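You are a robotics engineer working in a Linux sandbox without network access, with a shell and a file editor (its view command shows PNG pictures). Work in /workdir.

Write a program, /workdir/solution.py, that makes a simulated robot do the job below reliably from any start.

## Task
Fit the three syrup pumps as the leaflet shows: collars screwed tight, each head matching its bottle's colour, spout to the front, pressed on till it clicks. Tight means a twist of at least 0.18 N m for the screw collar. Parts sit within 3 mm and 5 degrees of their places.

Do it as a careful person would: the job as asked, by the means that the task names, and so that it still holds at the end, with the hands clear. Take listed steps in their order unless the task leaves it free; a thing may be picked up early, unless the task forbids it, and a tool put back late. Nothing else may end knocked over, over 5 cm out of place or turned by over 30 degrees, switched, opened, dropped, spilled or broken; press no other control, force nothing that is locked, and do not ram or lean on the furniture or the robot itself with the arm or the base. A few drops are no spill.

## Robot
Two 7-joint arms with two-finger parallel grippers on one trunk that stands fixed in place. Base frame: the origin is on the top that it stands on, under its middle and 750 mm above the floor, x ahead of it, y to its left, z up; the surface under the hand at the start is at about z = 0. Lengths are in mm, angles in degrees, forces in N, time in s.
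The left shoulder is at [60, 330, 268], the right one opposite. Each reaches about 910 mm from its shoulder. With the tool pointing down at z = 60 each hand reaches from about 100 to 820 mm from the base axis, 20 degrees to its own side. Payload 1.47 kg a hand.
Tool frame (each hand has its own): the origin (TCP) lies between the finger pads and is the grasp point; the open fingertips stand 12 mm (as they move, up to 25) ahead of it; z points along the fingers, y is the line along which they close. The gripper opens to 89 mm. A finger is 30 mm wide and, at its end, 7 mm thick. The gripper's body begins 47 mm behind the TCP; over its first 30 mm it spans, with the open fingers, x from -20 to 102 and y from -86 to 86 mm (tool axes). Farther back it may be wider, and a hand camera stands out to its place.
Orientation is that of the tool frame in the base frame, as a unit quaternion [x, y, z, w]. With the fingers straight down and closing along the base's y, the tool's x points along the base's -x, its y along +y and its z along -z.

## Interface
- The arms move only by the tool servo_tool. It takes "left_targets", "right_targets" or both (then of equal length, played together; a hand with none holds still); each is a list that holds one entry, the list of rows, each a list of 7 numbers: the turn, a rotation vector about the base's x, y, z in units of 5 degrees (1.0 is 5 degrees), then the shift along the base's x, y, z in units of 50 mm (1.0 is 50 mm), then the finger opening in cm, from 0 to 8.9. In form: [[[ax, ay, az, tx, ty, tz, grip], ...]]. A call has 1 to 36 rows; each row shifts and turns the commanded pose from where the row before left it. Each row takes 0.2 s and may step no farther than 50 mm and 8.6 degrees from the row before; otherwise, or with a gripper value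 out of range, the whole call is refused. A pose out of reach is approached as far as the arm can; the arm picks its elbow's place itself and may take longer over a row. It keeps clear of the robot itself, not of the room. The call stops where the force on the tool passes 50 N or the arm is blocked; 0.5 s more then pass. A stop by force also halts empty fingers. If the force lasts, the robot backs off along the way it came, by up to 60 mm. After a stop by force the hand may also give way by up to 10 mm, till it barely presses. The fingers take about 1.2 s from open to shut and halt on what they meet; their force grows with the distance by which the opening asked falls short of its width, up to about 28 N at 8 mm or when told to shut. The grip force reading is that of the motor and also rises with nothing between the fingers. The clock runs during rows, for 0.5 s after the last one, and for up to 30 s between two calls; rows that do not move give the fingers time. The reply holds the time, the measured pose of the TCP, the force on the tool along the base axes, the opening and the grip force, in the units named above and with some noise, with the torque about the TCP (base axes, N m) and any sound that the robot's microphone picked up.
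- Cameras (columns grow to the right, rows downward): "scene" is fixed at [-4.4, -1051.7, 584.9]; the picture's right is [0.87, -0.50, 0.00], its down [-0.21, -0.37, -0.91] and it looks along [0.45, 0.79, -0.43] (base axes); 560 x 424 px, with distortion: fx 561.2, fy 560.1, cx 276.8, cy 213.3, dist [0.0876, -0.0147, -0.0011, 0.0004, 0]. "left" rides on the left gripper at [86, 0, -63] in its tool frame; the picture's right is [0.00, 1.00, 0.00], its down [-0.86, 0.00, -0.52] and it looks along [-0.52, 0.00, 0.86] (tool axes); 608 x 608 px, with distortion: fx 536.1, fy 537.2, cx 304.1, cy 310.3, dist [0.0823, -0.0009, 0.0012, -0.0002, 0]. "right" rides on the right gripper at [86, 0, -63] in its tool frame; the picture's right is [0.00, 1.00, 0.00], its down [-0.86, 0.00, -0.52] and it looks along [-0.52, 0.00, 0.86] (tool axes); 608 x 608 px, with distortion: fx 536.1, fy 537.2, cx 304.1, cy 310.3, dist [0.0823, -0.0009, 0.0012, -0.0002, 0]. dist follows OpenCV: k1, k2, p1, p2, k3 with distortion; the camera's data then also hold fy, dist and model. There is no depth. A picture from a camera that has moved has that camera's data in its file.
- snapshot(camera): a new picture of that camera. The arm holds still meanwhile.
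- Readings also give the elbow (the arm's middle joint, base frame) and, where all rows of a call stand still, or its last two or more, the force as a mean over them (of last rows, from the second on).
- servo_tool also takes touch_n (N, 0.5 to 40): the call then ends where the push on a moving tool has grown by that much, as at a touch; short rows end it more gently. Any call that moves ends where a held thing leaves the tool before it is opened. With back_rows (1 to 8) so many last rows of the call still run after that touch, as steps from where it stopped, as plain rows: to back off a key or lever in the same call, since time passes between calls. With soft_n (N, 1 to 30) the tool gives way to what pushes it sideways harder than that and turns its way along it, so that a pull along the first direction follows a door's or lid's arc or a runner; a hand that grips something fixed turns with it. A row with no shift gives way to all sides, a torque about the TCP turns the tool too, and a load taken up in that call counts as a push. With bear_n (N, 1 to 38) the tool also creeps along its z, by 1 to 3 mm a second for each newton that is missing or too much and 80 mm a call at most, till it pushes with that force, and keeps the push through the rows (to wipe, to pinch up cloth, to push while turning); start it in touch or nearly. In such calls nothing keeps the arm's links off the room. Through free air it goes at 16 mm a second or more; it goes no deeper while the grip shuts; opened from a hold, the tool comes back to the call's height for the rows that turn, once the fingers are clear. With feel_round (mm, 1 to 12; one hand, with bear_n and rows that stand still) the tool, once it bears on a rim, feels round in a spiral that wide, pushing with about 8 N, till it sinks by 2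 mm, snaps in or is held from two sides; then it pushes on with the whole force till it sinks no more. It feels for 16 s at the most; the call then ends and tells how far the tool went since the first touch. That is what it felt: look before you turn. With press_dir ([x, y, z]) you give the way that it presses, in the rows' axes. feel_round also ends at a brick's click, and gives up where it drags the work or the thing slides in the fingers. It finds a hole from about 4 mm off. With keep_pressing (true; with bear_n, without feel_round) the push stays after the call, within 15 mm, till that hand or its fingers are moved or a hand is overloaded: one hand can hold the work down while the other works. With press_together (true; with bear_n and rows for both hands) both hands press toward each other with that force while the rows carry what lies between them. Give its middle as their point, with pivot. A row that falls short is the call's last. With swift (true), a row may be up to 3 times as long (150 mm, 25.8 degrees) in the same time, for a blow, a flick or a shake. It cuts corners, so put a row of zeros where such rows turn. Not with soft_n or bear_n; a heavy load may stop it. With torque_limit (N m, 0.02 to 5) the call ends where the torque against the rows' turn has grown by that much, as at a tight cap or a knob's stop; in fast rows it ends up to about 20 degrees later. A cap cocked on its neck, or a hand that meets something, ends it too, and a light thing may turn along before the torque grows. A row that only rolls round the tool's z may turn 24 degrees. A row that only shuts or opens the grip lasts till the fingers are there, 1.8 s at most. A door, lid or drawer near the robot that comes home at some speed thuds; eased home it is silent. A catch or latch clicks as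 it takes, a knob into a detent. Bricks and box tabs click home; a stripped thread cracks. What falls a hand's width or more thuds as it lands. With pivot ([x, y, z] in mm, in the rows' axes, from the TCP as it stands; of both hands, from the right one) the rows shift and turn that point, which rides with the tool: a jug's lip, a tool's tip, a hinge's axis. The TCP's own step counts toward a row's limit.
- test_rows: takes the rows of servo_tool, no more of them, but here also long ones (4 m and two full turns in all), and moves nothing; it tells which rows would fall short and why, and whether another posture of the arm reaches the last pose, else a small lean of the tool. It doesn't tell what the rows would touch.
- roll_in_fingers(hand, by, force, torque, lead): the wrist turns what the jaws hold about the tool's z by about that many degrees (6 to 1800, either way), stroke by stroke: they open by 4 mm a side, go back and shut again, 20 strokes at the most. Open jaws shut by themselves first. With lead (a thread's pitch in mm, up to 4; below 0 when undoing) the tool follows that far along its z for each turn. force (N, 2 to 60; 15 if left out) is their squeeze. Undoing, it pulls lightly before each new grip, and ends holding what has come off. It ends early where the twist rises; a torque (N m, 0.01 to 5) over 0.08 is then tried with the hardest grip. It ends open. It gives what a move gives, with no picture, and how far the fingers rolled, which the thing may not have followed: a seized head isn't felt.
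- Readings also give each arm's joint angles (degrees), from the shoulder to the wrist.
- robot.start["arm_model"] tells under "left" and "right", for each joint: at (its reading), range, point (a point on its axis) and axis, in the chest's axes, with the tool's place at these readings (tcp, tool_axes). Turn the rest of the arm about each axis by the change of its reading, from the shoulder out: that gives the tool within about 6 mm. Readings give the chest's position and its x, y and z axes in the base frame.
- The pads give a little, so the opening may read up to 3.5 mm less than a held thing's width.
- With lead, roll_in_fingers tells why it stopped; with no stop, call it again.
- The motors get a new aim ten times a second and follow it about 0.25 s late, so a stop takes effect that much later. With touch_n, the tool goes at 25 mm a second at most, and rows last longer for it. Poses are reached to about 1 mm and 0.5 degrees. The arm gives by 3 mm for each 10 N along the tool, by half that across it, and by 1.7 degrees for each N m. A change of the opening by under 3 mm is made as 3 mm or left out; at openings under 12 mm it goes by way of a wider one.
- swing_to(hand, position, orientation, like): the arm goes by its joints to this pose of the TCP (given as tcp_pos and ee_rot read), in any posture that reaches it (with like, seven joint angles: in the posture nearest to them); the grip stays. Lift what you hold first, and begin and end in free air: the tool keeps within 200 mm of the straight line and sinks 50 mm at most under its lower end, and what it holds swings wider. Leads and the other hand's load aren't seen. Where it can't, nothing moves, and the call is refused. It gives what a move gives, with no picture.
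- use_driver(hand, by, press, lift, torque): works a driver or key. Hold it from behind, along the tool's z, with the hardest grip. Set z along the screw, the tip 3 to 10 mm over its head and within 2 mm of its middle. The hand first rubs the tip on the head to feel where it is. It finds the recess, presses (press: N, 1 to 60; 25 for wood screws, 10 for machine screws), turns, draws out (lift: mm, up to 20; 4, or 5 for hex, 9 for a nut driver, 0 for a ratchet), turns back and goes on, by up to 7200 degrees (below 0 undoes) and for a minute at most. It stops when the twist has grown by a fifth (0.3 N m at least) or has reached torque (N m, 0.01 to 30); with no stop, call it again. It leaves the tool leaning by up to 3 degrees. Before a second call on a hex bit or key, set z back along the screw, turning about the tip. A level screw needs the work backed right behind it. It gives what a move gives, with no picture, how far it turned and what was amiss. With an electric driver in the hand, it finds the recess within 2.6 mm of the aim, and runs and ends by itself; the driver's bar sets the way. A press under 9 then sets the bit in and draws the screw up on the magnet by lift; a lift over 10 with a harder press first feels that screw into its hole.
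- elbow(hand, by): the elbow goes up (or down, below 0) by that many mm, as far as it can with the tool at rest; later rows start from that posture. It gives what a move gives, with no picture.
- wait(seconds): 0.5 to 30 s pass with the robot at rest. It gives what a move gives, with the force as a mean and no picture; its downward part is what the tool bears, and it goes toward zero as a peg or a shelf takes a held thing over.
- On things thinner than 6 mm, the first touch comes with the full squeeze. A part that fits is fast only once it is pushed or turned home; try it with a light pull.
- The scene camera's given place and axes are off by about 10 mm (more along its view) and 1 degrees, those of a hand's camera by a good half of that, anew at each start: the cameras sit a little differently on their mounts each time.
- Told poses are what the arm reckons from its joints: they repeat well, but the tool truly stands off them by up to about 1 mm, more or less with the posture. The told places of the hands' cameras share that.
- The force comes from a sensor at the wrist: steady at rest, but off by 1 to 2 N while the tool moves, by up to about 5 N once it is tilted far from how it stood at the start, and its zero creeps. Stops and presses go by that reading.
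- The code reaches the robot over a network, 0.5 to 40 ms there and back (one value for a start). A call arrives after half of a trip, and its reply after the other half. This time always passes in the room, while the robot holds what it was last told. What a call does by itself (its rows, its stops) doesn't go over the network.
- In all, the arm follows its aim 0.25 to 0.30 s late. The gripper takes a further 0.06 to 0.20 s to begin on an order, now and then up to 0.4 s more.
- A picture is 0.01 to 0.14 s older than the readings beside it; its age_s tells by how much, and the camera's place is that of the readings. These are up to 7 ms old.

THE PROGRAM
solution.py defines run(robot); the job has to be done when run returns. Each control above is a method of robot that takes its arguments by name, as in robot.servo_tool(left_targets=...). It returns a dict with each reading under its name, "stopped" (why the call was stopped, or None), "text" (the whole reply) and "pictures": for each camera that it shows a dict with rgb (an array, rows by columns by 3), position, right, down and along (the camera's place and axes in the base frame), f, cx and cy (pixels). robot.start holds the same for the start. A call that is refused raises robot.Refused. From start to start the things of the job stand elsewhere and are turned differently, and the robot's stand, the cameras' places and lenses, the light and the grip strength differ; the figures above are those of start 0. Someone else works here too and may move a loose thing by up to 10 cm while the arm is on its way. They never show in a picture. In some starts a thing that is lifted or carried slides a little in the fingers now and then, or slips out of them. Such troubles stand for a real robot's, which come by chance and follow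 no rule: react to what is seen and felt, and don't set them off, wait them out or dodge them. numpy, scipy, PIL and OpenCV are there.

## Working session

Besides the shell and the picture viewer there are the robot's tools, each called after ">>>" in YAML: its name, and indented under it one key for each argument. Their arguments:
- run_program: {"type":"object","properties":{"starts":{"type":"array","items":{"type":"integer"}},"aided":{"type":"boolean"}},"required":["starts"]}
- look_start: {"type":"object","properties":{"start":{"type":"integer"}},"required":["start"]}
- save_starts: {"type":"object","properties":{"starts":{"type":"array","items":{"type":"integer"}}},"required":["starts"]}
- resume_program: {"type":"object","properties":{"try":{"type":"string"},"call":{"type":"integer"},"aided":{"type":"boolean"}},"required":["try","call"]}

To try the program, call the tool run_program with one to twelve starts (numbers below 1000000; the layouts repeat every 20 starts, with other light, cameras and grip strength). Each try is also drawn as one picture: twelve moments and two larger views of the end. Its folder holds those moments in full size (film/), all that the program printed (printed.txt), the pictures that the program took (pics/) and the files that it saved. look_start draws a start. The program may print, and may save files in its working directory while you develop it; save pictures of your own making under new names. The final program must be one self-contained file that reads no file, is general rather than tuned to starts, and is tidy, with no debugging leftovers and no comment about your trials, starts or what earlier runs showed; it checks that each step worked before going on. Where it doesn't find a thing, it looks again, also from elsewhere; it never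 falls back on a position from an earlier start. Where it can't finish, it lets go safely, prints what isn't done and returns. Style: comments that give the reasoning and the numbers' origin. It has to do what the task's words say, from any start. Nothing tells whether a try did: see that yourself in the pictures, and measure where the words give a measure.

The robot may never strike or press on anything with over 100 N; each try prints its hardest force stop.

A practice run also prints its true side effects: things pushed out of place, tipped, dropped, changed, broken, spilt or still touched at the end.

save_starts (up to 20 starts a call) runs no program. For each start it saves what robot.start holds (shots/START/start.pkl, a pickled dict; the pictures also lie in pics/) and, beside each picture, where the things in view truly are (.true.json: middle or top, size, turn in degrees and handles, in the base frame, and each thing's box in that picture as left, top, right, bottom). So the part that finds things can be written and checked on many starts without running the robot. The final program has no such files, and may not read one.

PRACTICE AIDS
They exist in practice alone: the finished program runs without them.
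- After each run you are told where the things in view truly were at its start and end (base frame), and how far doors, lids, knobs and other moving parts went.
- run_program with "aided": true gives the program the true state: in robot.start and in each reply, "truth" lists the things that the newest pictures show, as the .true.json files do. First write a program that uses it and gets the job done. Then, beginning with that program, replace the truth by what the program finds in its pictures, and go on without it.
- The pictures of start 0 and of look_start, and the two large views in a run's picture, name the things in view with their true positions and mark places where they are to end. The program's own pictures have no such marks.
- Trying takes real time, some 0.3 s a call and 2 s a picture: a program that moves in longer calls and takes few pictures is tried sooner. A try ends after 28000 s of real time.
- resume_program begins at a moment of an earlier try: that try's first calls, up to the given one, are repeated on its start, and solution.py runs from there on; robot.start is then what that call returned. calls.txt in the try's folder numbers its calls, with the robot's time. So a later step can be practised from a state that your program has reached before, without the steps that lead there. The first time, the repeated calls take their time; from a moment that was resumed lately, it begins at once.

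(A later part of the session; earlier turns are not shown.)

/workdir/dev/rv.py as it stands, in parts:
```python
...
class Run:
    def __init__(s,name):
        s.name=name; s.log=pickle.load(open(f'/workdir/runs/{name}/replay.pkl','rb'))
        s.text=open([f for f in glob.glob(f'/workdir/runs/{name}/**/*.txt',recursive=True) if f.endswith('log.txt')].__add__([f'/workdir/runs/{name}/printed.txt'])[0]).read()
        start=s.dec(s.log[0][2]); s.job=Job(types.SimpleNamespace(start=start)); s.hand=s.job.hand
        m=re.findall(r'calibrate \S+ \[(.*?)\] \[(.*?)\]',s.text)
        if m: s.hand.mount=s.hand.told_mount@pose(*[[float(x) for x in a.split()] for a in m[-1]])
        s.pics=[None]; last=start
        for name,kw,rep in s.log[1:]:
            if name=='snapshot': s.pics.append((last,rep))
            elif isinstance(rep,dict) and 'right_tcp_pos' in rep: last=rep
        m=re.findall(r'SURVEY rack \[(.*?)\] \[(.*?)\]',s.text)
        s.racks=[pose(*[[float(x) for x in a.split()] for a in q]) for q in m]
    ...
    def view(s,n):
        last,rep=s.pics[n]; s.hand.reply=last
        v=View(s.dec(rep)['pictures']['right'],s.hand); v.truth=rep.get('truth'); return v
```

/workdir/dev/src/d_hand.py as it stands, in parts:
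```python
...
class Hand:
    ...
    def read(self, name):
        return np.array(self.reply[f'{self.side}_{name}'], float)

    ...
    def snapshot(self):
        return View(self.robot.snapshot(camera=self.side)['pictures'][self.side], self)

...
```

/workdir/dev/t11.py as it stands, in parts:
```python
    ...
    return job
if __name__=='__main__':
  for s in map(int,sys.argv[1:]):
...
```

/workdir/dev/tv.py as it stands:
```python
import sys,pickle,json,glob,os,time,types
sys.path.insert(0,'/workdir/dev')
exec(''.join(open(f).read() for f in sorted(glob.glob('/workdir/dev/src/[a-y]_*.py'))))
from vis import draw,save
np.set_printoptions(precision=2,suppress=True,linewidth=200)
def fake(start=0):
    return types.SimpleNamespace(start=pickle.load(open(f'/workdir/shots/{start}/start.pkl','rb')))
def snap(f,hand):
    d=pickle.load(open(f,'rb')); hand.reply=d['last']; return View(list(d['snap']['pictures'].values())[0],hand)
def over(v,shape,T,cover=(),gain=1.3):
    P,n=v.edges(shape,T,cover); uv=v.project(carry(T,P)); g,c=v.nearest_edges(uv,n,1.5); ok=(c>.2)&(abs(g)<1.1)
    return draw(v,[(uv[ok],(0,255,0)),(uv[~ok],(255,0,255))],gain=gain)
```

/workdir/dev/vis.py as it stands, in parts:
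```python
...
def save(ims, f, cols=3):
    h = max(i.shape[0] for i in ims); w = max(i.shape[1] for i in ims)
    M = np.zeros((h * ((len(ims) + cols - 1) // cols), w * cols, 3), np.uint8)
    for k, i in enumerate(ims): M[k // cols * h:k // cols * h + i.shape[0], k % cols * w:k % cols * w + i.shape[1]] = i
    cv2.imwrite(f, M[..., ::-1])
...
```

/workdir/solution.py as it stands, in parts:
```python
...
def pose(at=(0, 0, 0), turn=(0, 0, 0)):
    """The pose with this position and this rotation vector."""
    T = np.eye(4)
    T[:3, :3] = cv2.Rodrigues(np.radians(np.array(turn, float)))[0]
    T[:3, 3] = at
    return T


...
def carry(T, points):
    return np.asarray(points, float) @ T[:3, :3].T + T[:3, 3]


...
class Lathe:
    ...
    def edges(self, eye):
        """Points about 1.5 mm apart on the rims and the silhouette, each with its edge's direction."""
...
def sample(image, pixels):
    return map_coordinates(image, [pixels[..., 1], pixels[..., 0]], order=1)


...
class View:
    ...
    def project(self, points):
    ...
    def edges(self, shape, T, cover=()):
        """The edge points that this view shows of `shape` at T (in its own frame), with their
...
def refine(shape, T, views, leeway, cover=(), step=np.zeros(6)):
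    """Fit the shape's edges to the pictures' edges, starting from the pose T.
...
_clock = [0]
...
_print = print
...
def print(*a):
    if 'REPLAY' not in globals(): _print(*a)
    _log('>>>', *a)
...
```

```bash
cd /workdir/runs; ls 017_start15; grep -v "      step\|    pic" 017_start15/log.txt | cut -c1-210 | sed -n 1,200p | awk 'NR>48 && NR<135'
```

```text
calls.txt
film
film.png
log.txt
pics
printed.txt
replay.pkl
solution.py
[ 180.5|  211]     locate[track_rack] moved [ 0.08 -0.1   0.02] [0.07 0.11 0.02] support 0.79
[ 180.5|  211] EXAMINE pump 1 off [-0.92 -0.67  0.15] [-0.12 -0.21 -0.02] 0.81 rack yaw -41.1 | true [438.0, -6.0, 103.0] yaw -99.0 tilt 2
[ 192.6|  224]     locate[take] moved [-0.23  0.33 -0.16] [-0.08 -0.09  0.  ] support 0.81
[ 196.4|  228]     locate[take] moved [ 0.37  0.13 -0.35] [-0.01 -0.1  -0.  ] support 0.76
[ 202.7|  235]     locate[check_hold] moved [ 0.25 -0.07 -0.11] [-0.01  0.16 -0.  ] support 0.73
[ 202.7|  235] PICKED pump None [247.78 183.07 130.62] tilt 0.2 yaw -0.0 s 0.78 n 1 w 16.0 tool z [-0.  0. -1.] [  67.3   14.9    2.9   99.4   -0.8   65.6 -109.7]
[ 210.5|  243]     locate[check_hold] moved [ 0.37 -0.03 -0.45] [-0.01  0.05 -0.  ] support 0.78
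[ 210.5|  244]     locate[track_rack] moved [-0.5  -0.49  0.68] [ 0.06 -0.69  0.11] support 0.75
[ 213.1|  247]     locate[check_hold] moved [-0.06  0.    0.07] [-0.01 -0.07  0.  ] support 0.77
[ 213.1|  247]     locate[track_rack] moved [-0.28 -0.26  0.33] [ 0.06  0.08 -0.  ] support 0.77
[ 215.9|  250] lined up 2 off [  0.05   0.22 122.14] [ 0.09  0.06 -0.01] tool z [-0.02  0.   -1.  ]
[ 241.0|  269]     locate[spot_on] moved [ 0.09 -0.16 -1.62] [-0.23  0.38 -0.  ] support 0.78
[ 241.0|  269]     locate[track_rack] moved [-0.02  0.55 -0.59] [ 0.15 -0.63 -0.32] support 0.67
[ 241.0|  269] EXAMINE pump 2 off [ 0.1  -0.18 -2.07] [-0.38  1.01  0.32] 0.78 rack yaw -41.3 | true [510.0, -69.0, 101.0] yaw -88.0 tilt 2
[ 256.9|  281]     locate[take] moved [ 1.07 -0.26  0.18] [-0.52 -0.51  0.  ] support 0.95
[ 260.7|  284]     locate[take] moved [-0.11  0.2   0.95] [0.41 0.61 0.  ] support 0.86
[ 266.9|  291]     locate[check_hold] moved [ 0.92 -0.23 -0.77] [-0.04 -0.55  0.  ] support 0.89
[ 266.9|  291] PICKED collar None [217.56 -46.59  27.75] tilt 0.1 yaw 0.0 s 0.90 n 4 w 38.4 tool z [-0. -0. -1.] [ 58.5 -14.6   2.6 156.5   1.2  38.4 -80.2]
[ 273.7|  300]     locate[check_hold] moved [ 0.19 -0.03 -0.1 ] [ 0.03  0.08 -0.  ] support 0.81
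[ 273.7|  300]     locate[track_rack] moved [0.99 0.   0.42] [-0.01  0.85  0.15] support 0.73
[ 276.4|  304]     locate[check_hold] moved [ 0.01 -0.   -0.02] [ 0.05 -0.04 -0.  ] support 0.84
[ 276.4|  304]     locate[track_rack] moved [-0.56  0.24  0.3 ] [-0.07  0.04  0.1 ] support 0.71
[ 282.6|  311] lined up 0 off [-0.56  0.12 58.93] [ 0.19 -0.02 -0.13] tool z [-0.04  0.01 -1.  ]
[ 285.4|  315]   call 175 servo_tool heard None stopped stopped in row 3 (right hand): the force on the tool changed [368.3, 56.6, 173.3] [0.3, 0.5, 0.4] w 38.4  
[ 304.4|  329]     locate[spot_on] moved [-1.5  -0.44  6.73] [ 0.1  0.2 -0. ] support 0.47
[ 304.4|  331]     locate[track_rack] moved [-0.42 -0.48 -0.9 ] [ 0.   -0.14 -0.38] support 0.48
[ 304.4|  331] >>> Red bottle: the collar does not sit on its bottle.
[ 338.6|  358]     locate[spot_on] moved [-1.96 -1.09  9.37] [ 0.24 -1.57  0.  ] support 0.44
[ 338.6|  359]     locate[spot_on] moved [ -1.11  -0.53 -17.06] [ 0.55 -0.28  0.  ] support 0.36
[ 338.6|  359]     locate[spot_on] moved [ -0.47  -1.23 -16.63] [ 0.24 -0.42  0.  ] support 0.25
[ 338.6|  361]     locate[track_rack] moved [-0.01  0.03 -0.43] [-0.28  0.16  0.1 ] support 0.55
[ 338.6|  364]     locate[confirm] moved [0.9  0.78 2.  ] [0.   0.   0.01] support 0.89
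[ 338.6|  365]     locate[confirm] moved [0.79 1.03 2.55] [0.   0.   0.01] support 0.88
[ 338.6|  367]     locate[confirm] moved [0.2  0.59 1.  ] [0. 0. 0.] support 0.79
[ 338.6|  367]     locate[confirm] moved [ 0.07 -0.02 -0.2 ] [0.   0.   0.41] support 0.79
[ 338.6|  368]     locate[confirm] moved [-0.03 -0.34 -0.09] [ 0.  0. -0.] support 0.76
[ 338.6|  368]     locate[confirm] moved [-0.01  0.03 -0.01] [ 0.    0.   -0.16] support 0.76
[ 338.6|  369]     locate[confirm] moved [-0.28 -0.53 -0.23] [0. 0. 0.] support 0.73
[ 338.6|  369]     locate[confirm] moved [ 0.03 -0.02 -0.09] [ 0.    0.   -0.43] support 0.78
[ 372.7|  393]     locate[spot_on] moved [-1.98 -0.99  9.38] [ 0.   -1.24  0.  ] support 0.43
[ 372.7|  393]     locate[spot_on] moved [ -1.07  -0.53 -16.67] [ 0.69 -0.33  0.  ] support 0.35
[ 372.7|  394]     locate[spot_on] moved [ -0.29  -1.35 -16.35] [ 0.15 -0.41  0.  ] support 0.26
[ 372.7|  396]     locate[track_rack] moved [-0.01 -0.05 -0.06] [-0.15  0.05  0.  ] support 0.55
[ 372.7|  404]     locate[confirm] moved [0.18 0.97 2.38] [0.   0.   0.01] support 0.9
[ 372.7|  404]     locate[confirm] moved [0.25 0.89 1.94] [0.   0.   0.01] support 0.91
[ 372.7|  408]     locate[confirm] moved [-0.2   0.61 -0.57] [0. 0. 0.] support 0.75
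[ 372.7|  410]     locate[confirm] moved [-0.    0.01  0.  ] [0.   0.   0.02] support 0.78
[ 372.7|  410]     locate[confirm] moved [ 0.09  0.17 -0.2 ] [0. 0. 0.] support 0.74
[ 372.7|  412]     locate[confirm] moved [ 0.   -0.03 -0.07] [ 0.   0.  -0.4] support 0.78
[ 372.7|  413]     locate[confirm] moved [0.15 0.28 0.65] [0. 0. 0.] support 0.76
[ 372.7|  414]     locate[confirm] moved [ 0.01  0.01 -0.06] [0.   0.   0.58] support 0.78
[ 372.7|  414] SURVEY rack [439.55  -5.93 141.78] [ -0.29   1.16 -41.18] fitted [1, 1, 1]
[ 372.7|  414]      collar None [218.72  33.66  27.4 ] tilt 0.0 yaw 0.0 s 0.90 n 5
[ 372.7|  414]      collar None [ 221.55 -189.61   27.22] tilt 0.0 yaw 0.0 s 0.91 n 4
[ 372.7|  414]      head 1 [ 234.21 -297.88   34.06] tilt 0.0 yaw 126.0 s 0.78 n 6
[ 372.7|  414]      head 0 [ 290.64 -271.29   33.55] tilt 0.0 yaw -93.4 s 0.78 n 6
[ 372.7|  414]      head 2 [ 397.26 -296.78   33.97] tilt 0.0 yaw -74.4 s 0.78 n 5
[ 409.2|  436]     locate[take] moved [ 0.74  0.31 -0.36] [-0.01 -0.39 -0.  ] support 0.94
[ 413.0|  439]     locate[take] moved [-0.11  0.15  0.38] [-0.12  0.27 -0.  ] support 0.88
[ 419.8|  448]     locate[check_hold] moved [ 0.86  0.37 -0.67] [-0.01 -0.27 -0.  ] support 0.83
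[ 419.8|  448] PICKED collar None [219.34  34.12  27.42] tilt 0.2 yaw 0.0 s 0.90 n 5 w 38.4 tool z [ 0. -0. -1.] [  60.3   -0.9    6.1  142.3    0.    38.7 -133.5]
[ 427.5|  457]     locate[check_hold] moved [ 0.09 -0.03 -0.08] [-0.04 -0.12  0.  ] support 0.72
[ 427.5|  457]     locate[track_rack] moved [-0.02  0.12 -0.2 ] [ 0.01 -0.22 -0.33] support 0.57
[ 430.3|  461]     locate[check_hold] moved [ 0.12  0.02 -0.16] [-0.02  0.12 -0.  ] support 0.73
[ 430.3|  461]     locate[track_rack] moved [-0.04  0.14 -0.15] [ 0.03 -0.13 -0.06] support 0.54
[ 436.6|  467] lined up 0 off [ 0.2  -0.42 58.93] [0.13 0.15 0.2 ] tool z [-0.02 -0.   -1.  ]
[ 438.8|  472]   call 257 servo_tool heard None stopped stopped in row 3 (right hand): the force on the tool changed [368.9, 56.3, 184.2] [0.2, -0.1, 0.9] w 38.1  
[ 458.3|  486]     locate[spot_on] moved [ 0.31 -0.37  7.13] [-0.14  0.1   0.  ] support 0.35
[ 458.3|  487]     locate[track_rack] moved [-0.1   0.06  0.4 ] [-0.05  0.33  0.23] support 0.5
[ 458.3|  487] >>> Red bottle: the collar does not sit on its bottle.
[ 487.6|  512]     locate[spot_on] moved [ 0.53 -0.14  5.43] [-0.16  0.89 -0.  ] support 0.41
[ 487.6|  513]     locate[spot_on] moved [ -1.3   -0.6  -16.97] [ 0.53 -0.45 -0.  ] support 0.31
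[ 487.6|  513]     locate[spot_on] moved [ -1.42  -2.01 -14.49] [ 0.41  0.07 -0.  ] support 0.28
[ 487.6|  515]     locate[track_rack] moved [ 0.02 -0.04 -0.62] [-0.28  0.13  0.16] support 0.54
[ 487.6|  518]     locate[confirm] moved [0.8  0.61 1.62] [0.   0.   0.01] support 0.92
[ 487.6|  520]     locate[confirm] moved [ 0.02 -0.54  1.89] [0. 0. 0.] support 0.81
[ 487.6|  521]     locate[confirm] moved [ 0.09 -0.03 -0.19] [0.   0.   0.41] support 0.8
[ 487.6|  521]     locate[confirm] moved [-0.5  -0.73 -0.49] [ 0.  0. -0.] support 0.75
[ 487.6|  522]     locate[confirm] moved [-0.    0.04 -0.05] [ 0.   0.  -0.1] support 0.74
[ 487.6|  522]     locate[confirm] moved [-0.57 -0.82 -0.58] [ 0.  0. -0.] support 0.75
[ 487.6|  523]     locate[confirm] moved [ 0.03 -0.02 -0.1 ] [ 0.    0.   -0.32] support 0.77
[ 519.7|  547]     locate[spot_on] moved [0.48 0.26 2.48] [0.09 0.29 0.  ] support 0.31
[ 519.7|  547]     locate[spot_on] moved [ -1.3   -0.52 -16.41] [ 0.63 -0.53  0.  ] support 0.31
[ 519.7|  548]     locate[spot_on] moved [ -2.02  -1.65 -12.45] [0.16 0.25 0.  ] support 0.29
[ 519.7|  549]     locate[track_rack] moved [-0.02 -0.03 -0.07] [-0.11  0.06 -0.  ] support 0.55
[ 519.7|  557]     locate[confirm] moved [0.8  0.56 1.65] [0.   0.   0.01] support 0.92
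```

```bash
cd /workdir/runs; for s in 4 16 19; do echo == $s; grep -B7 -A3 ">>>" 017_start$s/log.txt | grep -v "      step" | cut -c1-210; done
```

```text
== 4
[ 248.9|  275]     locate[spot_on] moved [-0.13  0.49  1.45] [ 0.38 -0.46 -0.  ] support 0.81
[ 248.9|  276]     locate[track_rack] moved [ 0.71 -0.03  0.63] [ 0.2  -0.36 -0.07] support 0.62
[ 248.9|  276] EXAMINE pump 2 off [-0.84  0.64  0.23] [ 0.18 -0.1   0.07] 0.81 rack yaw -177.0 | true [334.0, -145.0, 105.0] yaw -84.0 tilt 1
[ 262.9|  286]     pic 29 (call 155)
[ 262.9|  286]     locate[take] moved [ 0.52 -0.1  -0.67] [-0.01 -0.1  -0.  ] support 0.91
[ 266.7|  290]     pic 30 (call 158)
[ 266.7|  290]     locate[take] moved [ 0.14 -0.1  -0.34] [-0.07 -0.09  0.  ] support 0.52
[ 275.2|  296] >>> Red bottle: the fingers did not close on the collar.
[ 282.2|  301]     pic 31 (call 170)
[ 284.9|  303]     pic 32 (call 173)
[ 288.9|  306]     pic 33 (call 176)
== 16
[  89.0|  126]     locate[check_hold] moved [ 0.31  0.05 -0.39] [-0.    0.15  0.  ] support 0.76
[  89.0|  126]     locate[track_rack] moved [-0.02  0.12  0.  ] [ 0.02 -0.22 -0.08] support 0.89
[  91.8|  129]     pic 12 (call 47)
[  91.8|  129]     locate[check_hold] moved [-0.04 -0.01  0.02] [-0.03 -0.05  0.  ] support 0.74
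[  91.8|  130]     locate[track_rack] moved [ 0.04  0.06 -0.14] [0.01 0.12 0.03] support 0.88
[  97.9|  135] lined up 0 off [  0.11   0.36 122.84] [-0.18 -0.17 -0.21] tool z [ 0.01 -0.01 -1.  ]
[ 100.0|  138]   call 53 servo_tool heard None stopped stopped in row 2 (right hand): the held thing left the tool; [327.8, -96.2, 251.9] [0.0, 0.2, 0.2] w 0.0  
[ 100.0|  138] >>> Red bottle: the part slipped out of the fingers.
[ 107.7|  144]     pic 13 (call 59)
[ 110.4|  146]     pic 14 (call 62)
[ 114.5|  149]     pic 15 (call 65)
--
[ 466.3|  562]     locate[spot_on] moved [-0.32  0.36 -4.37] [-0.1   0.13 -0.  ] support 0.75
[ 466.3|  563]     locate[track_rack] moved [-0.22  0.2  -0.19] [-0.06  0.05  0.07] support 0.73
[ 466.3|  563] EXAMINE collar 0 off [-0.1   0.27 -0.51] [-0.05  0.08 -0.07] 0.75 rack yaw -70.6 | true [328.0, -96.0, 140.0] yaw 34.0 tilt 0
[ 480.3|  573]     pic 45 (call 238)
[ 480.3|  574]     locate[take] moved [ 0.89  0.01 -0.03] [ 0.1  -0.42 -0.  ] support 0.94
[ 484.1|  578]     pic 46 (call 241)
[ 484.1|  578]     locate[take] moved [-0.01 -0.    0.01] [ 0.02 -0.15 -0.  ] support 0.49
[ 484.1|  578] >>> Yellow bottle: the collar is not where it was.
[ 493.3|  585]     pic 47 (call 247)
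[ 495.9|  587]     pic 48 (call 250)
[ 498.3|  590]     pic 49 (call 253)
== 19
[ 813.1| 1132]     pic 54 (call 353)
[ 819.5| 1137]     pic 55 (call 356)
[ 819.5| 1137]     locate[spot_on] moved [ 0.16  0.35 -4.44] [-0.1  -0.21  0.  ] support 0.76
[ 819.5| 1139]     locate[track_rack] moved [ 0.17  0.28 -0.21] [0.03 0.07 0.2 ] support 0.79
[ 819.5| 1139] EXAMINE collar 2 off [-0.02 -0.26 -0.36] [-0.14 -0.28 -0.2 ] 0.76 rack yaw -178.1 | true [370.0, -119.0, 139.0] yaw -95.0 tilt 1
[ 837.5| 1154]     pic 56 (call 362)
[ 837.5| 1154]     locate[take] moved [-0.48  0.03  0.04] [ 0.02  0.01 -0.24] support 0.05
[ 837.5| 1154] >>> Red bottle: the head is not where it was.
[ 845.5| 1161]     pic 57 (call 368)
[ 848.2| 1164]     pic 58 (call 371)
[ 850.6| 1167]     pic 59 (call 374)
```

```bash
cd /workdir/dev; grep -n "pic " ../runs/017_start15/log.txt | sed -n 30,40p; cat vis.py | head -40; cat > t13.py <<'E'
exec(open('/workdir/dev/rv.py').read())
ims=[]
r=Run('017_start4'); ims+=[r.view(n).rgb for n in (29,30)]
r=Run('017_start16'); ims+=[r.view(46).rgb]
r=Run('017_start15'); ims+=[r.view(n).rgb for n in (33,34,35)]
from PIL import Image
a=np.vstack([np.hstack(ims[:3]),np.hstack(ims[3:])]).clip(0,255).astype(np.uint8)
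Image.fromarray(a).save('m.png')
E
python3 t13.py
```

```text
95:[ 260.7|  284]     pic 30 (call 153)
97:[ 266.9|  291]     pic 31 (call 159)
100:[ 273.7|  300]     pic 32 (call 166)
103:[ 276.4|  304]     pic 33 (call 169)
108:[ 297.9|  324]     pic 34 (call 183)
109:[ 304.4|  328]     pic 35 (call 186)
113:[ 311.2|  336]     pic 36 (call 190)
114:[ 315.3|  338]     pic 37 (call 193)
115:[ 319.3|  341]     pic 38 (call 196)
116:[ 323.2|  344]     pic 39 (call 199)
117:[ 330.4|  352]     pic 40 (call 202)
import pickle, json, glob
import numpy as np, cv2
from scipy.spatial.transform import Rotation as Rot
from scipy.optimize import least_squares
from scipy.ndimage import map_coordinates

def unit(v): return v / np.linalg.norm(v, axis=-1, keepdims=True)

class View:
    def __init__(s, pic, mount):
        s.rgb = pic['rgb']; s.mount = mount
        s.img = cv2.GaussianBlur(s.rgb.astype(np.float32), (0, 0), 0.7)
        s.C0 = np.array(pic['position'], float)
        s.R0 = Rot.from_matrix(np.array([pic['right'], pic['down'], pic['along']]).T).as_matrix()
        s.f = np.array([pic['f'], pic['fy']]); s.c = np.array([pic['cx'], pic['cy']]); s.d = np.array(pic['dist'], float)
    def pose(s, m=None):
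        m = s.mount if m is None else m
        return s.C0 + s.R0 @ m[:3], s.R0 @ Rot.from_rotvec(np.radians(m[3:6])).as_matrix()
    def project(s, X, m=None):
        C, R = s.pose(m)
        Y = (X - C) @ R
        z = np.maximum(Y[..., 2], 1.0)
        x, y = Y[..., 0] / z, Y[..., 1] / z
        k1, k2, p1, p2, k3 = s.d
        r2 = np.minimum(x * x + y * y, 4); k = 1 + r2 * (k1 + r2 * (k2 + r2 * k3))
        return np.stack([x * k + 2 * p1 * x * y + p2 * (r2 + 2 * x * x), y * k + p1 * (r2 + 2 * y * y) + 2 * p2 * x * y], -1) * s.f + s.c
    def ray(s, uv):
        K = np.array([[s.f[0], 0, s.c[0]], [0, s.f[1], s.c[1]], [0, 0, 1]])
        x = cv2.undistortPoints(np.array(uv, float).reshape(-1, 1, 2), K, s.d).reshape(-1, 2)
        return unit(np.c_[x, np.ones(len(x))]) @ s.pose()[1].T
    def hit(s, uv, z):
        C = s.pose()[0]; d = s.ray(uv)
        return C + d * ((z - C[2]) / d[:, 2])[:, None]
    def sample(s, uv):
        sh = uv.shape[:-1]
        return np.stack([map_coordinates(s.img[..., c], [uv[..., 1].ravel(), uv[..., 0].ravel()], order=1, mode='nearest') for c in range(3)], -1).reshape(*sh, 3)

def load_snap(f, mount):
    d = pickle.load(open(f, 'rb')); return View(list(d['snap']['pictures'].values())[0], mount)
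def load_png(f, mount):
```

View /workdir/dev/m.png

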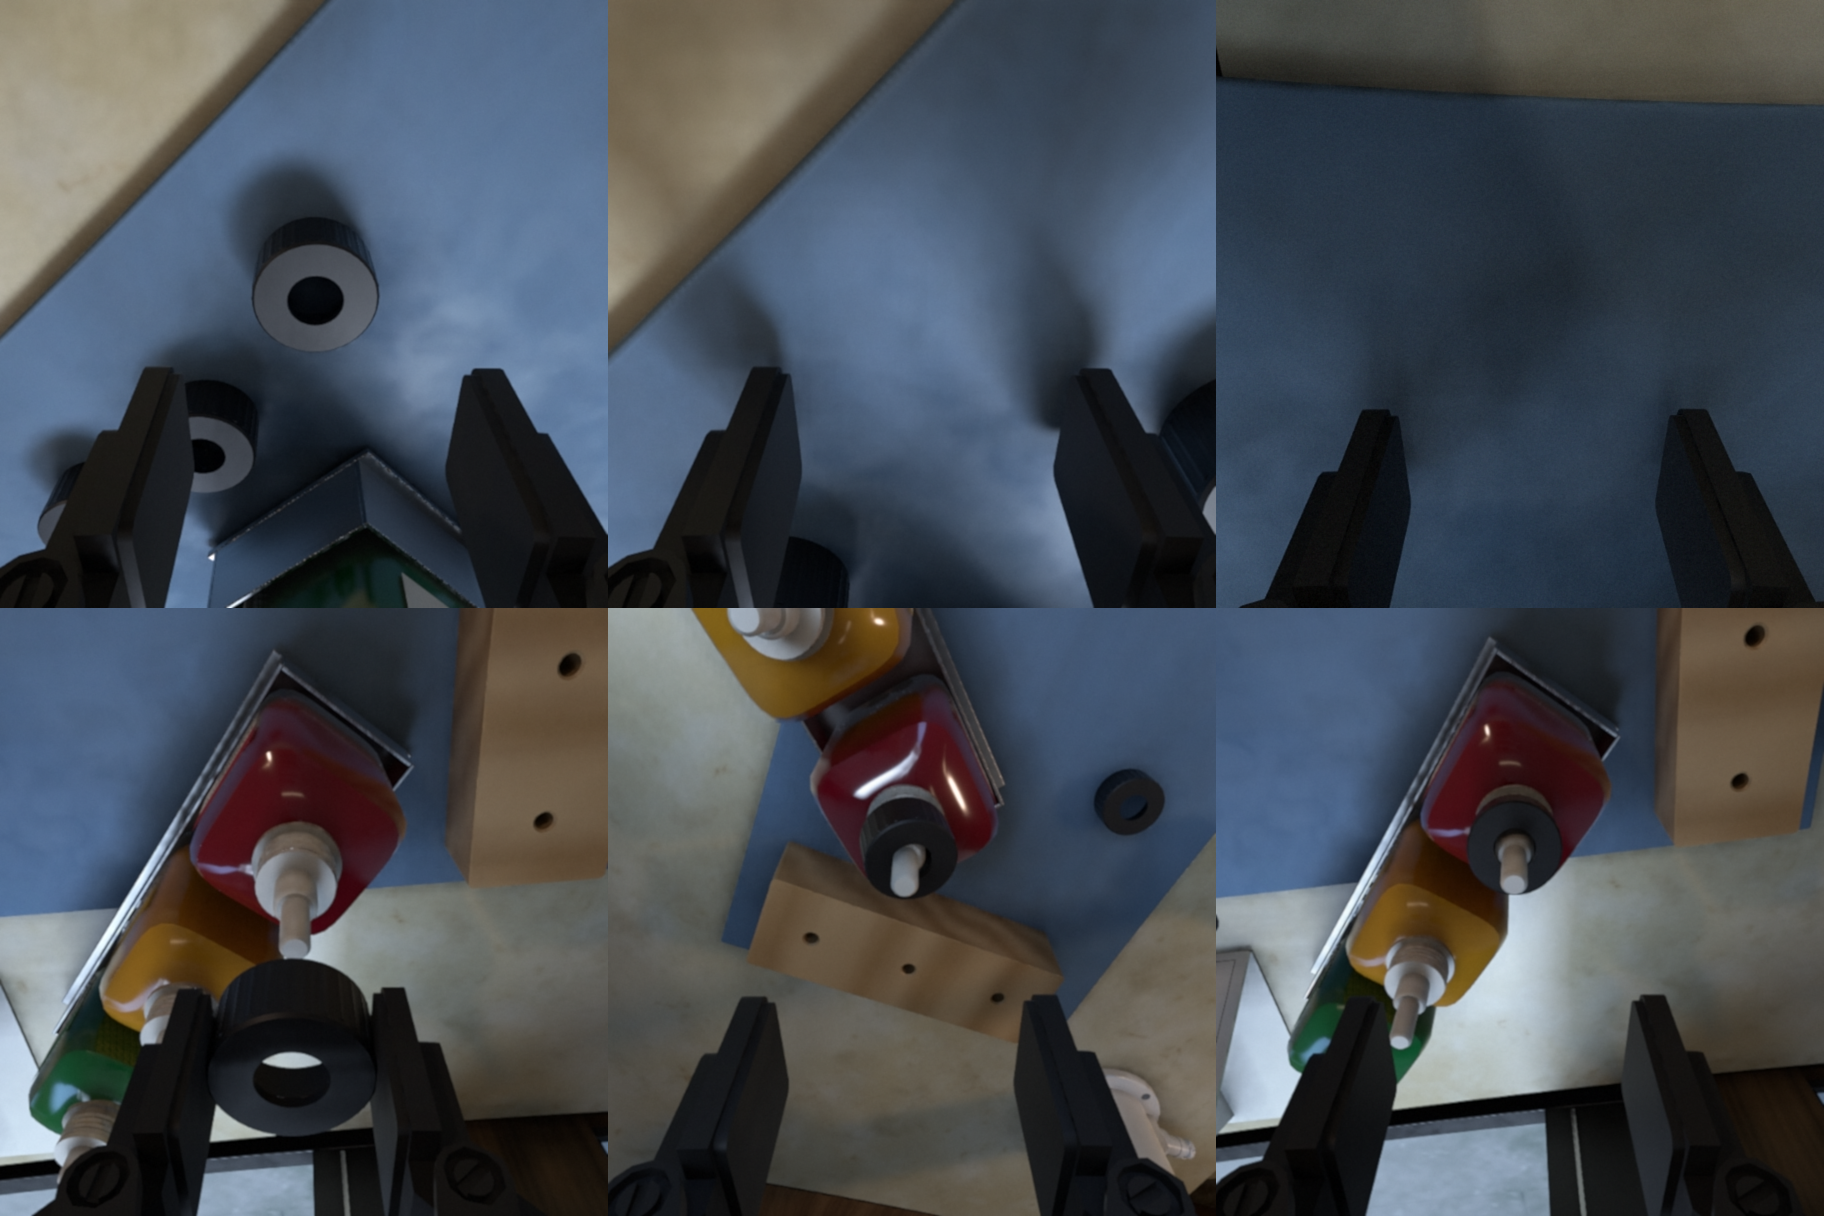

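```bash
cd /workdir/dev; cat t12.py | head -60; sed -n 40,70p vis.py; cat ../runs/016_start20/printed.txt | grep TRUE | head -12
```

```text
exec(open('/workdir/dev/rv.py').read())
ims=[]
R=Run('014_start16'); S=R.job.station; S.rack=R.racks[-1]; S.fitted=[2,2,1]
vs=[R.view(59),R.view(60)]
rim=S.rim(2); T=rim@COLLAR.home@up(8.5); below=placed(stack(1),inv(T)@rim)
T,s=refine(COLLAR.fitted,T,vs,(.7,.7,1,1,1,0),below); print(s,(inv(rim)@T)[:3,3])
for v in vs: ims.append(over(v,COLLAR.fitted,T,below,gain=2.5))
ims.append(over(vs[0],S.rack_shape(),S.rack))
R=Run('014_start4'); S=R.job.station; S.rack=R.racks[1]; S.fitted=[1,1,1]
vs=[R.view(36),R.view(37)]
for v in vs: ims.append(over(v,S.rack_shape(),S.rack))
save(ims,'m.png')
def load_png(f, mount):
    from PIL import Image
    p = json.load(open(f[:-4] + '.json')); p['rgb'] = np.array(Image.open(f).convert('RGB')); return View(p, mount)
def draw(v, curves, box=None, zoom=4, gain=1.0):
    if box is None:
        a = np.vstack([c for c, _ in curves]); lo = a.min(0) - 10; hi = a.max(0) + 10; c = (lo + hi) / 2; h = (hi - lo).max() / 2
        zoom = 600 / (2 * h); box = (c[0] - h, c[1] - h, c[0] + h, c[1] + h)
    M = np.array([[zoom, 0, -box[0] * zoom], [0, zoom, -box[1] * zoom]])
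    im = cv2.warpAffine(np.clip(v.rgb * gain, 0, 255).astype(np.uint8), M, (int(round((box[2] - box[0]) * zoom)), int(round((box[3] - box[1]) * zoom))), flags=cv2.INTER_CUBIC)
    for c, col in curves:
        for p in (c - box[:2]) * zoom: cv2.circle(im, (int(p[0] * 16), int(p[1] * 16)), 16, col, -1, cv2.LINE_AA, 4)
    return im
def save(ims, f, cols=3):
    h = max(i.shape[0] for i in ims); w = max(i.shape[1] for i in ims)
    M = np.zeros((h * ((len(ims) + cols - 1) // cols), w * cols, 3), np.uint8)
    for k, i in enumerate(ims): M[k // cols * h:k // cols * h + i.shape[0], k % cols * w:k % cols * w + i.shape[1]] = i
    cv2.imwrite(f, M[..., ::-1])
def ring(c, r, n=72):
    a = np.arange(n) * 2 * np.pi / n
    return np.array(c) + r * np.c_[np.cos(a), np.sin(a), 0 * a]
[ 234.0|  515] TRUE syrup pump [356.0, -215.0, 105.0] [30.0, 30.0, 160.0] -100.0 0 [25.0, 185.0]
[ 234.0|  515] TRUE syrup pump [390.0, -28.0, 105.0] [30.0, 30.0, 160.0] -85.0 0 [25.0, 185.0]
[ 234.0|  515] TRUE syrup pump [373.0, -122.0, 105.0] [30.0, 30.0, 160.0] -112.0 0 [25.0, 185.0]
[ 234.0|  515] TRUE screw collar [246.0, -70.0, 18.0] [39.0, 39.0, 20.0] -90.0 0 [8.0, 28.0]
[ 234.0|  515] TRUE pump head [333.0, -392.0, 21.0] [28.0, 66.0, 26.0] -50.0 0 [8.0, 34.0]
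[ 234.0|  515] TRUE screw collar [247.0, -150.0, 18.0] [39.0, 39.0, 20.0] -90.0 0 [8.0, 28.0]
[ 234.0|  515] TRUE pump head [233.0, -364.0, 21.0] [28.0, 66.0, 26.0] -125.0 0 [8.0, 34.0]
[ 234.0|  515] TRUE screw collar [261.0, -277.0, 18.0] [39.0, 39.0, 20.0] 38.0 0 [8.0, 28.0]
[ 234.0|  515] TRUE pump head [423.0, -391.0, 21.0] [28.0, 66.0, 26.0] -30.0 0 [8.0, 34.0]
[ 373.6|  673] TRUE syrup pump [356.0, -215.0, 105.0] [30.0, 30.0, 160.0] -100.0 0 [25.0, 185.0]
[ 373.6|  673] TRUE syrup pump [391.0, -29.0, 105.0] [30.0, 30.0, 160.0] -85.0 0 [25.0, 185.0]
[ 373.6|  673] TRUE syrup pump [373.0, -122.0, 105.0] [30.0, 30.0, 160.0] -112.0 0 [25.0, 185.0]
```

```bash
cd /workdir/dev; cat > rp.py <<'E'
# replay a recorded run through its own solution.py (or the current build), with extra code
import sys,pickle,cv2,numpy as np
class Refused(Exception): pass
class Done(BaseException): pass
class Replay:
    Refused=Refused
    def __init__(s,name):
        s.log=pickle.load(open(f'/workdir/runs/{name}/replay.pkl','rb')); s.start=s.dec(s.log[0][2]); s.i=0
    def dec(s,rep):
        rep=dict(rep)
        if rep.get('pictures'): rep['pictures']={k:{**v,'rgb':cv2.imdecode(v['rgb'],1)} for k,v in rep['pictures'].items()}
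        return rep
    def __getattr__(s,name):
        def call(**kw):
            s.i+=1
            if s.i>=len(s.log) or s.log[s.i][0]!=name: raise Done(f'diverged at {s.i}: {name}')
            rep=s.log[s.i][2]
            if isinstance(rep,str): raise Refused(rep)
            return s.dec(rep)
        return call
def replay(name,extra='',src=None,quiet=True):
    G={'REPLAY':1,'__name__':'__main__'}
    exec(open(src or f'/workdir/runs/{name}/solution.py').read(),G)
    if quiet: G['_log']=lambda *a:None
    exec(extra,G)
    try: G['run'](Replay(name))
    except Done as e: print(e)
    return G
E
cat > t14.py <<'E'
from rp import *
extra='''
_rng=np.random.default_rng(1); _last=[None]
_loc0=_locate
def _locate(shape,T,views,leeway,cover=()):
    _last[0]=leeway; return _loc0(shape,T,views,leeway,cover)
def measures(shape,T,views,cover):
    soft=[];alo=[]
    for v in views:
        P,n=v.edges(shape,T,cover)
        if not len(P): continue
        uv=v.project(carry(T,P)); w=(n@(1,-1j))**2; t=n[:,::-1]*(1,-1)
        soft.append((sample(v.soft_field,uv)*w).real)
        a=np.array([[(sample(v.field,uv+k*t+j*n)*w).real for k in (-3,-1.5,0,1.5,3)] for j in (-.7,0,.7)]).mean(1).max(0)
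        alo.append(a)
    if not soft: return [0]*5
    soft=np.concatenate(soft); alo=np.concatenate(alo)
    return [soft.mean(),(soft>.15).mean(),(soft>.22).mean(),(alo>.3).mean(),(alo>.4).mean()]
def SHOW(caller,shape,T,views,cover):
    s0=refine(shape,T,views,(.01,)*6,cover)[1]
    _print('P',caller,len(shape),round(float(shape[0].outline[0,0]),1),round(_clock[0]),*np.round([s0]+measures(shape,T,views,cover),2),flush=True)
    if caller in('take','confirm') and _rng.random()<.6:
        a=_rng.uniform(0,6.3); T2=pose((45*np.cos(a),45*np.sin(a),0))@T
        T2,s=_loc0(shape,T2,views,_last[0],cover)
        _print('N',caller,len(shape),round(float(shape[0].outline[0,0]),1),round(_clock[0]),*np.round([s]+measures(shape,T2,views,cover),2),flush=True)
'''
replay(sys.argv[1],extra)
E
export OMP_NUM_THREADS=1 OPENBLAS_NUM_THREADS=1
(timeout 570 python3 t14.py 017_start4 > /tmp/s4.txt 2>&1 &) ; timeout 570 python3 t14.py 017_start16 > /tmp/s16.txt 2>&1; sleep 5; tail -3 /tmp/s4.txt /tmp/s16.txt; wc -l /tmp/s4.txt /tmp/s16.txt
```

```text
  143 /tmp/s4.txt
  169 /tmp/s16.txt
  312 totaltail: option used in invalid context -- 3
```

```bash
cd /workdir/dev; cat > t15.py <<'E'
import sys,numpy as np,collections
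np.set_printoptions(precision=2,suppress=True,linewidth=200)
D=collections.defaultdict(list)
for f in sys.argv[1:]:
    for l in open(f):
        w=l.split()
        if w[0] in 'PN': D[(w[0],w[1],w[3])].append([float(x) for x in w[4:]])
        else: print(l[:200].rstrip())
for k in sorted(D):
    a=np.array(D[k]); o=np.argsort(a[:,4] if k[0]=='P' else -a[:,4])
    print(k,len(a),'med',np.median(a[:,1:],0))
    for r in a[o[:3]]: print('      ',r)
E
python3 t15.py /tmp/s4.txt /tmp/s16.txt
```

```text
('N', 'confirm', '11.0') 16 med [0.12 0.04 0.15 0.12 0.12 0.08]
       [309.     0.14   0.05   0.26   0.22   0.2    0.14]
       [34.    0.16  0.06  0.28  0.19  0.17  0.1 ]
       [309.     0.13   0.05   0.22   0.19   0.17   0.13]
('N', 'confirm', '15.0') 6 med [0.09 0.01 0.12 0.1  0.09 0.07]
       [34.    0.13  0.02  0.18  0.12  0.11  0.08]
       [35.    0.09  0.03  0.15  0.12  0.12  0.1 ]
       [34.    0.09 -0.    0.13  0.1   0.09  0.06]
('N', 'confirm', '19.5') 8 med [0.12 0.04 0.16 0.12 0.12 0.08]
       [34.    0.17  0.1   0.25  0.23  0.21  0.18]
       [35.    0.2   0.08  0.27  0.22  0.23  0.2 ]
       [519.     0.19   0.07   0.23   0.18   0.18   0.14]
('N', 'take', '11.0') 6 med [0.08 0.04 0.1  0.08 0.07 0.04]
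       [1006.      0.25    0.09    0.34    0.32    0.29    0.18]
       [911.     0.16   0.09   0.3    0.24   0.21   0.11]
       [1169.      0.04    0.03    0.1     0.08    0.06    0.03]
('N', 'take', '15.0') 5 med [0.11 0.07 0.19 0.14 0.11 0.09]
       [198.     0.18   0.07   0.3    0.22   0.21   0.17]
       [72.    0.13  0.07  0.26  0.19  0.12  0.09]
       [194.     0.11   0.07   0.19   0.14   0.11   0.09]
('N', 'take', '19.5') 7 med [0.09 0.05 0.15 0.1  0.09 0.07]
       [531.     0.22   0.08   0.38   0.27   0.24   0.2 ]
       [735.     0.25   0.08   0.25   0.2    0.2    0.16]
       [263.     0.15   0.06   0.22   0.15   0.09   0.04]
('P', 'check_hold', '11.0') 18 med [0.76 0.44 0.88 0.83 0.85 0.79]
       [1227.      0.78    0.34    0.8     0.73    0.8     0.68]
       [1221.      0.75    0.33    0.83    0.75    0.84    0.69]
       [1230.      0.76    0.37    0.83    0.77    0.82    0.72]
('P', 'check_hold', '15.0') 18 med [0.76 0.39 0.82 0.78 0.81 0.76]
       [246.     0.63   0.28   0.7    0.59   0.66   0.52]
       [243.     0.64   0.27   0.72   0.59   0.63   0.51]
       [84.    0.71  0.3   0.76  0.69  0.7   0.65]
('P', 'check_hold', '19.5') 18 med [0.88 0.44 0.91 0.88 0.9  0.85]
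       [303.     0.79   0.37   0.79   0.73   0.76   0.71]
       [349.     0.81   0.42   0.9    0.81   0.86   0.76]
       [311.     0.87   0.4    0.87   0.84   0.87   0.82]
('P', 'confirm', '11.0') 30 med [0.78 0.5  0.92 0.9  0.91 0.87]
       [34.    0.77  0.5   0.88  0.84  0.9   0.83]
       [34.    0.75  0.5   0.9   0.85  0.91  0.83]
       [309.     0.79   0.53   0.9    0.86   0.91   0.87]
('P', 'confirm', '15.0') 8 med [0.77 0.36 0.85 0.77 0.8  0.72]
       [34.    0.71  0.35  0.81  0.73  0.79  0.66]
       [132.     0.78   0.31   0.82   0.73   0.76   0.64]
       [34.    0.75  0.37  0.83  0.75  0.79  0.72]
('P', 'confirm', '19.5') 14 med [0.92 0.47 0.98 0.97 0.97 0.95]
       [519.     0.85   0.42   0.9    0.88   0.89   0.86]
       [132.     0.85   0.41   0.9    0.89   0.89   0.85]
       [35.    0.87  0.42  0.91  0.9   0.9   0.88]
('P', 'spot_on', '11.0') 15 med [0.75 0.4  0.82 0.77 0.81 0.78]
       [519.     0.1    0.03   0.13   0.09   0.09   0.06]
       [1276.      0.7     0.35    0.78    0.74    0.79    0.72]
       [1033.      0.75    0.39    0.82    0.76    0.78    0.75]
('P', 'spot_on', '15.0') 9 med [0.81 0.41 0.9  0.86 0.89 0.83]
       [132.     0.46   0.22   0.53   0.47   0.46   0.44]
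       [132.     0.47   0.21   0.55   0.51   0.51   0.46]
       [132.     0.79   0.39   0.89   0.83   0.85   0.78]
('P', 'spot_on', '19.5') 17 med [0.76 0.4  0.92 0.88 0.89 0.81]
       [519.     0.35   0.19   0.55   0.4    0.39   0.3 ]
       [519.     0.39   0.17   0.48   0.42   0.41   0.36]
       [309.     0.34   0.2    0.54   0.44   0.41   0.33]
('P', 'take', '11.0') 16 med [0.82 0.48 0.91 0.9  0.89 0.85]
       [1286.      0.82    0.42    0.83    0.78    0.84    0.75]
       [1290.      0.79    0.42    0.86    0.82    0.87    0.79]
       [1169.      0.78    0.51    0.89    0.86    0.87    0.85]
('P', 'take', '15.0') 12 med [0.78 0.38 0.86 0.82 0.83 0.76]
       [74.    0.8   0.34  0.85  0.74  0.79  0.69]
       [78.    0.79  0.35  0.85  0.77  0.82  0.73]
       [172.     0.77   0.36   0.85   0.79   0.82   0.73]
('P', 'take', '19.5') 16 med [0.86 0.45 0.95 0.92 0.93 0.88]
       [484.     0.49   0.23   0.5    0.5    0.5    0.49]
       [267.     0.52   0.28   0.56   0.53   0.52   0.52]
       [739.     0.87   0.4    0.94   0.88   0.92   0.86]
('P', 'track_rack', '18.1') 73 med [0.73 0.41 0.9  0.85 0.88 0.8 ]
       [277.     0.64   0.34   0.82   0.72   0.74   0.65]
       [309.     0.6    0.38   0.86   0.79   0.79   0.72]
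       [314.     0.76   0.39   0.87   0.8    0.83   0.75]
```

```bash
cd /workdir/dev; sed -n '168,180p' ../runs/017_start15/calls.txt | cut -c1-200; head -3 ../runs/017_start15/calls.txt | cut -c1-200; python3 - <<'E'
import pickle
L=pickle.load(open('/workdir/runs/017_start15/replay.pkl','rb'))
for i in range(168,180): print(i,L[i][0],{k:(v if not isinstance(v,list) else '..') for k,v in L[i][1].items()},L[i][2].get('clock'),L[i][2].get('right_tcp_pos'),L[i][2].get('right_contact_force'))
print(L[175][2]['text'])
E
tail -40 ../runs/015_start11/solution.py | head -30
```

```text
168 276.4 s servo_tool
169 276.5 s snapshot
170 277.1 s test_rows
171 279.2 s servo_tool
172 280.4 s servo_tool
173 281.5 s servo_tool
174 282.6 s servo_tool
175 285.4 s servo_tool
176 286.5 s servo_tool
177 286.6 s test_rows
178 290.1 s servo_tool
179 290.1 s test_rows
180 291.5 s servo_tool
1 3.2 s swing_to
2 4.1 s servo_tool
3 4.9 s servo_tool
168 servo_tool {'right_targets': '..', 'touch_n': 5} 276.4 [369.4, 56.3, 246.8] [0.2, 0.1, -0.5]
169 snapshot {'camera': 'right'} None None None
170 test_rows {'right_targets': '..'} None None None
171 servo_tool {'right_targets': '..', 'touch_n': 5} 279.2 [368.3, 56.2, 219.7] [0.1, 0.0, -0.4]
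172 servo_tool {'right_targets': '..'} 280.4 [369.6, 55.9, 219.5] [0.0, 0.2, -0.3]
173 servo_tool {'right_targets': '..'} 281.5 [368.8, 57.0, 219.3] [0.0, 0.1, -0.3]
174 servo_tool {'right_targets': '..'} 282.6 [368.4, 56.1, 219.3] [0.0, 0.2, -0.3]
175 servo_tool {'right_targets': '..', 'touch_n': 4} 285.4 [368.3, 56.6, 173.3] [0.3, 0.5, 0.4]
176 servo_tool {'right_targets': '..'} 286.5 [368.3, 56.6, 173.2] [0.2, 0.4, -0.2]
177 test_rows {'right_targets': '..'} None None None
178 servo_tool {'right_targets': '..', 'touch_n': 5} 290.1 [370.3, 55.8, 238.1] [0.1, 0.2, -0.4]
179 test_rows {'right_targets': '..'} None None None
clock: 285.4
left_tcp_pos: [249.8, 544.8, 399.8]
left_ee_rot: [1.0, 0.001, 0.0, -0.001]
left_contact_force: [-0.2, 0.0, -0.3]
left_moment: [-0.01, -0.03, 0.01]
left_gripper_width: 88.8
left_grip_force: 0.0
left_joint angles: [14.7, -48.6, -33.7, 117.7, -25.5, 104.2, -15.6]
left_elbow: [-117.1, 407.0, 494.8]
right_tcp_pos: [368.3, 56.6, 173.3]
right_ee_rot: [0.052, 0.998, 0.004, -0.018]
right_contact_force: [0.3, 0.5, 0.4]
right_moment: [-0.04, 0.0, 0.0]
right_gripper_width: 38.4
right_grip_force: 28.0
right_joint angles: [50.4, 8.6, 0.2, 115.7, 2.3, 56.6, -124.6]
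right_elbow: [121.2, -256.0, 549.9]
right joints allow a turn about the tool's z of: [300.0, -50.0]
chest position: [-0.1, 0.1, 268.1]
chest axes: [[1.0, 0.0, 0.0], [0.0, 1.0, 0.0], [0.0, 0.0, 1.0]]
stopped in row 3 (right hand): the force on the tool changed by as much as was asked; the commanded pose now lies on the row's line, as far along as the tool got
import numpy as np, os
from scipy.spatial.transform import Rotation as Rot
np.set_printoptions(precision=3, suppress=True)
def run(robot):
    print(sorted(robot.start.keys()), os.getcwd(), os.path.exists('/workdir/runs/014_start11/replay.pkl'))
    def show(tag, r):
        R = Rot.from_quat(r['right_ee_rot']).as_matrix()
        print(tag, r['clock'], r['right_tcp_pos'], 'yaw %.2f' % np.degrees(np.arctan2(R[1, 0], R[0, 0])), 'F', r.get('right_mean force', r['right_contact_force']), 'M', r['right_moment'], 'w', r['right_gripper_width'], r['right_grip_force'], r.get('stopped'), r.get('heard'), r.get('fingers rolled'), r.get('strokes'), r['right_joint angles'][6])
        return R
    def rows(rr, **k): return robot.servo_tool(right_targets=[[list(map(float, x)) for x in rr]], **k)
    def truth():
        p = robot.snapshot(camera='scene')
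        print([(t['name'], t['centre'], t['yaw']) for t in p.get('truth', []) if 'rack' in t['name'] or 'collar' in t['name']])
    truth()
    r = robot.roll_in_fingers(hand='right', by=720, force=20, lead=3); R = show('roll', r); truth()
    z = R[:, 2]
    show('rest', rows([[0] * 6 + [5.7]] * 3))
    show('shut', rows([[0] * 7])); show('rest', rows([[0] * 7] * 3))
    show('push', rows([[0, 0, 0, *(z * 5.5 / 50), 0]] + [[0] * 7] * 3))
    for i in range(30):
        r = rows([[*(z * 1.5 / 5), 0, 0, 0, 0]] + [[0] * 7] * 3); show(f'turn {i}', r)
        if abs(r['right_moment'][2]) > 0.45: break
    truth()
    show('rest', rows([[0] * 7] * 5))
    show('unpush', rows([[0, 0, 0, *(-z * 5.5 / 50), 0]] + [[0] * 7] * 3))
    show('open', rows([[0] * 6 + [5.7]])); show('rest', rows([[0] * 6 + [5.7]] * 3)); truth()
    show('shut', rows([[0] * 7])); show('rest', rows([[0] * 7] * 3))
    show('push', rows([[0, 0, 0, *(z * 5.5 / 50), 0]] + [[0] * 7] * 3))
    for i in range(16):
        r = rows([[*(-z * 1 / 5), 0, 0, 0, 0]] + [[0] * 7] * 3); show(f'back {i}', r)
```

```bash
cd /workdir/dev; head -1 ../runs/015_start11/printed.txt | cut -c1-700
```

```text
['arm_model', 'chest axes', 'chest position', 'clock', 'fingers rolled', 'left_contact_force', 'left_ee_rot', 'left_elbow', 'left_grip_force', 'left_gripper_width', 'left_joint angles', 'left_mean force', 'left_moment', 'left_tcp_pos', 'pictures', 'right_contact_force', 'right_ee_rot', 'right_elbow', 'right_grip_force', 'right_gripper_width', 'right_joint angles', 'right_mean force', 'right_moment', 'right_tcp_pos', 'stopped', 'strokes', 'text', 'truth'] /workdir/runs/015_start11 True
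```

```bash
cd /workdir/dev; cat > ../solution.py <<'E'
import numpy as np
def run(robot):
    def rows(rr, **k): return robot.servo_tool(right_targets=[[list(map(float, x)) for x in rr]], **k)
    def shift(d, n=1, rest=0, **k): return rows([[0,0,0,*(np.array(d)/50/n),0]]*n+[[0]*7]*rest, **k)
    def show(tag, r): print(tag, r['clock'], r['right_tcp_pos'], r.get('right_mean force', r['right_contact_force']), r['right_moment'], r['right_gripper_width'], r.get('heard'), (r['stopped'] or '')[:150], [l for l in r['text'].split('\n') if ':' not in l or 'feel' in l or 'felt' in l][-1:] if tag=='feel' else '')
    r = shift((0,0,-60), 3, touch_n=4); show('down', r)
    r = rows([[0]*7]*3, bear_n=8, feel_round=4); show('feel', r)
    c = np.array(r['right_tcp_pos'])
    for a in range(0, 360, 90):
        for rad in (1.5, 3):
            r = shift((0,0,16), rest=1)
            goal = c[:2] + rad*np.array([np.cos(np.radians(a)), np.sin(np.radians(a))])
            r = shift((*(goal - r['right_tcp_pos'][:2]), 0), rest=2); show(f'--- {a} {rad}', r)
            r = shift((0,0,-30), 2, touch_n=4); show('down', r)
            if r['right_tcp_pos'][2] > c[2] + 4:
                r = rows([[0]*7]*3, bear_n=8, feel_round=4); show('feel', r)
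    print([(t['name'], t['centre'], t['yaw']) for t in robot.snapshot(camera='scene').get('truth', []) if 'rack' in t['name'] or 'collar' in t['name']])
E
```

```text
(no output)
```

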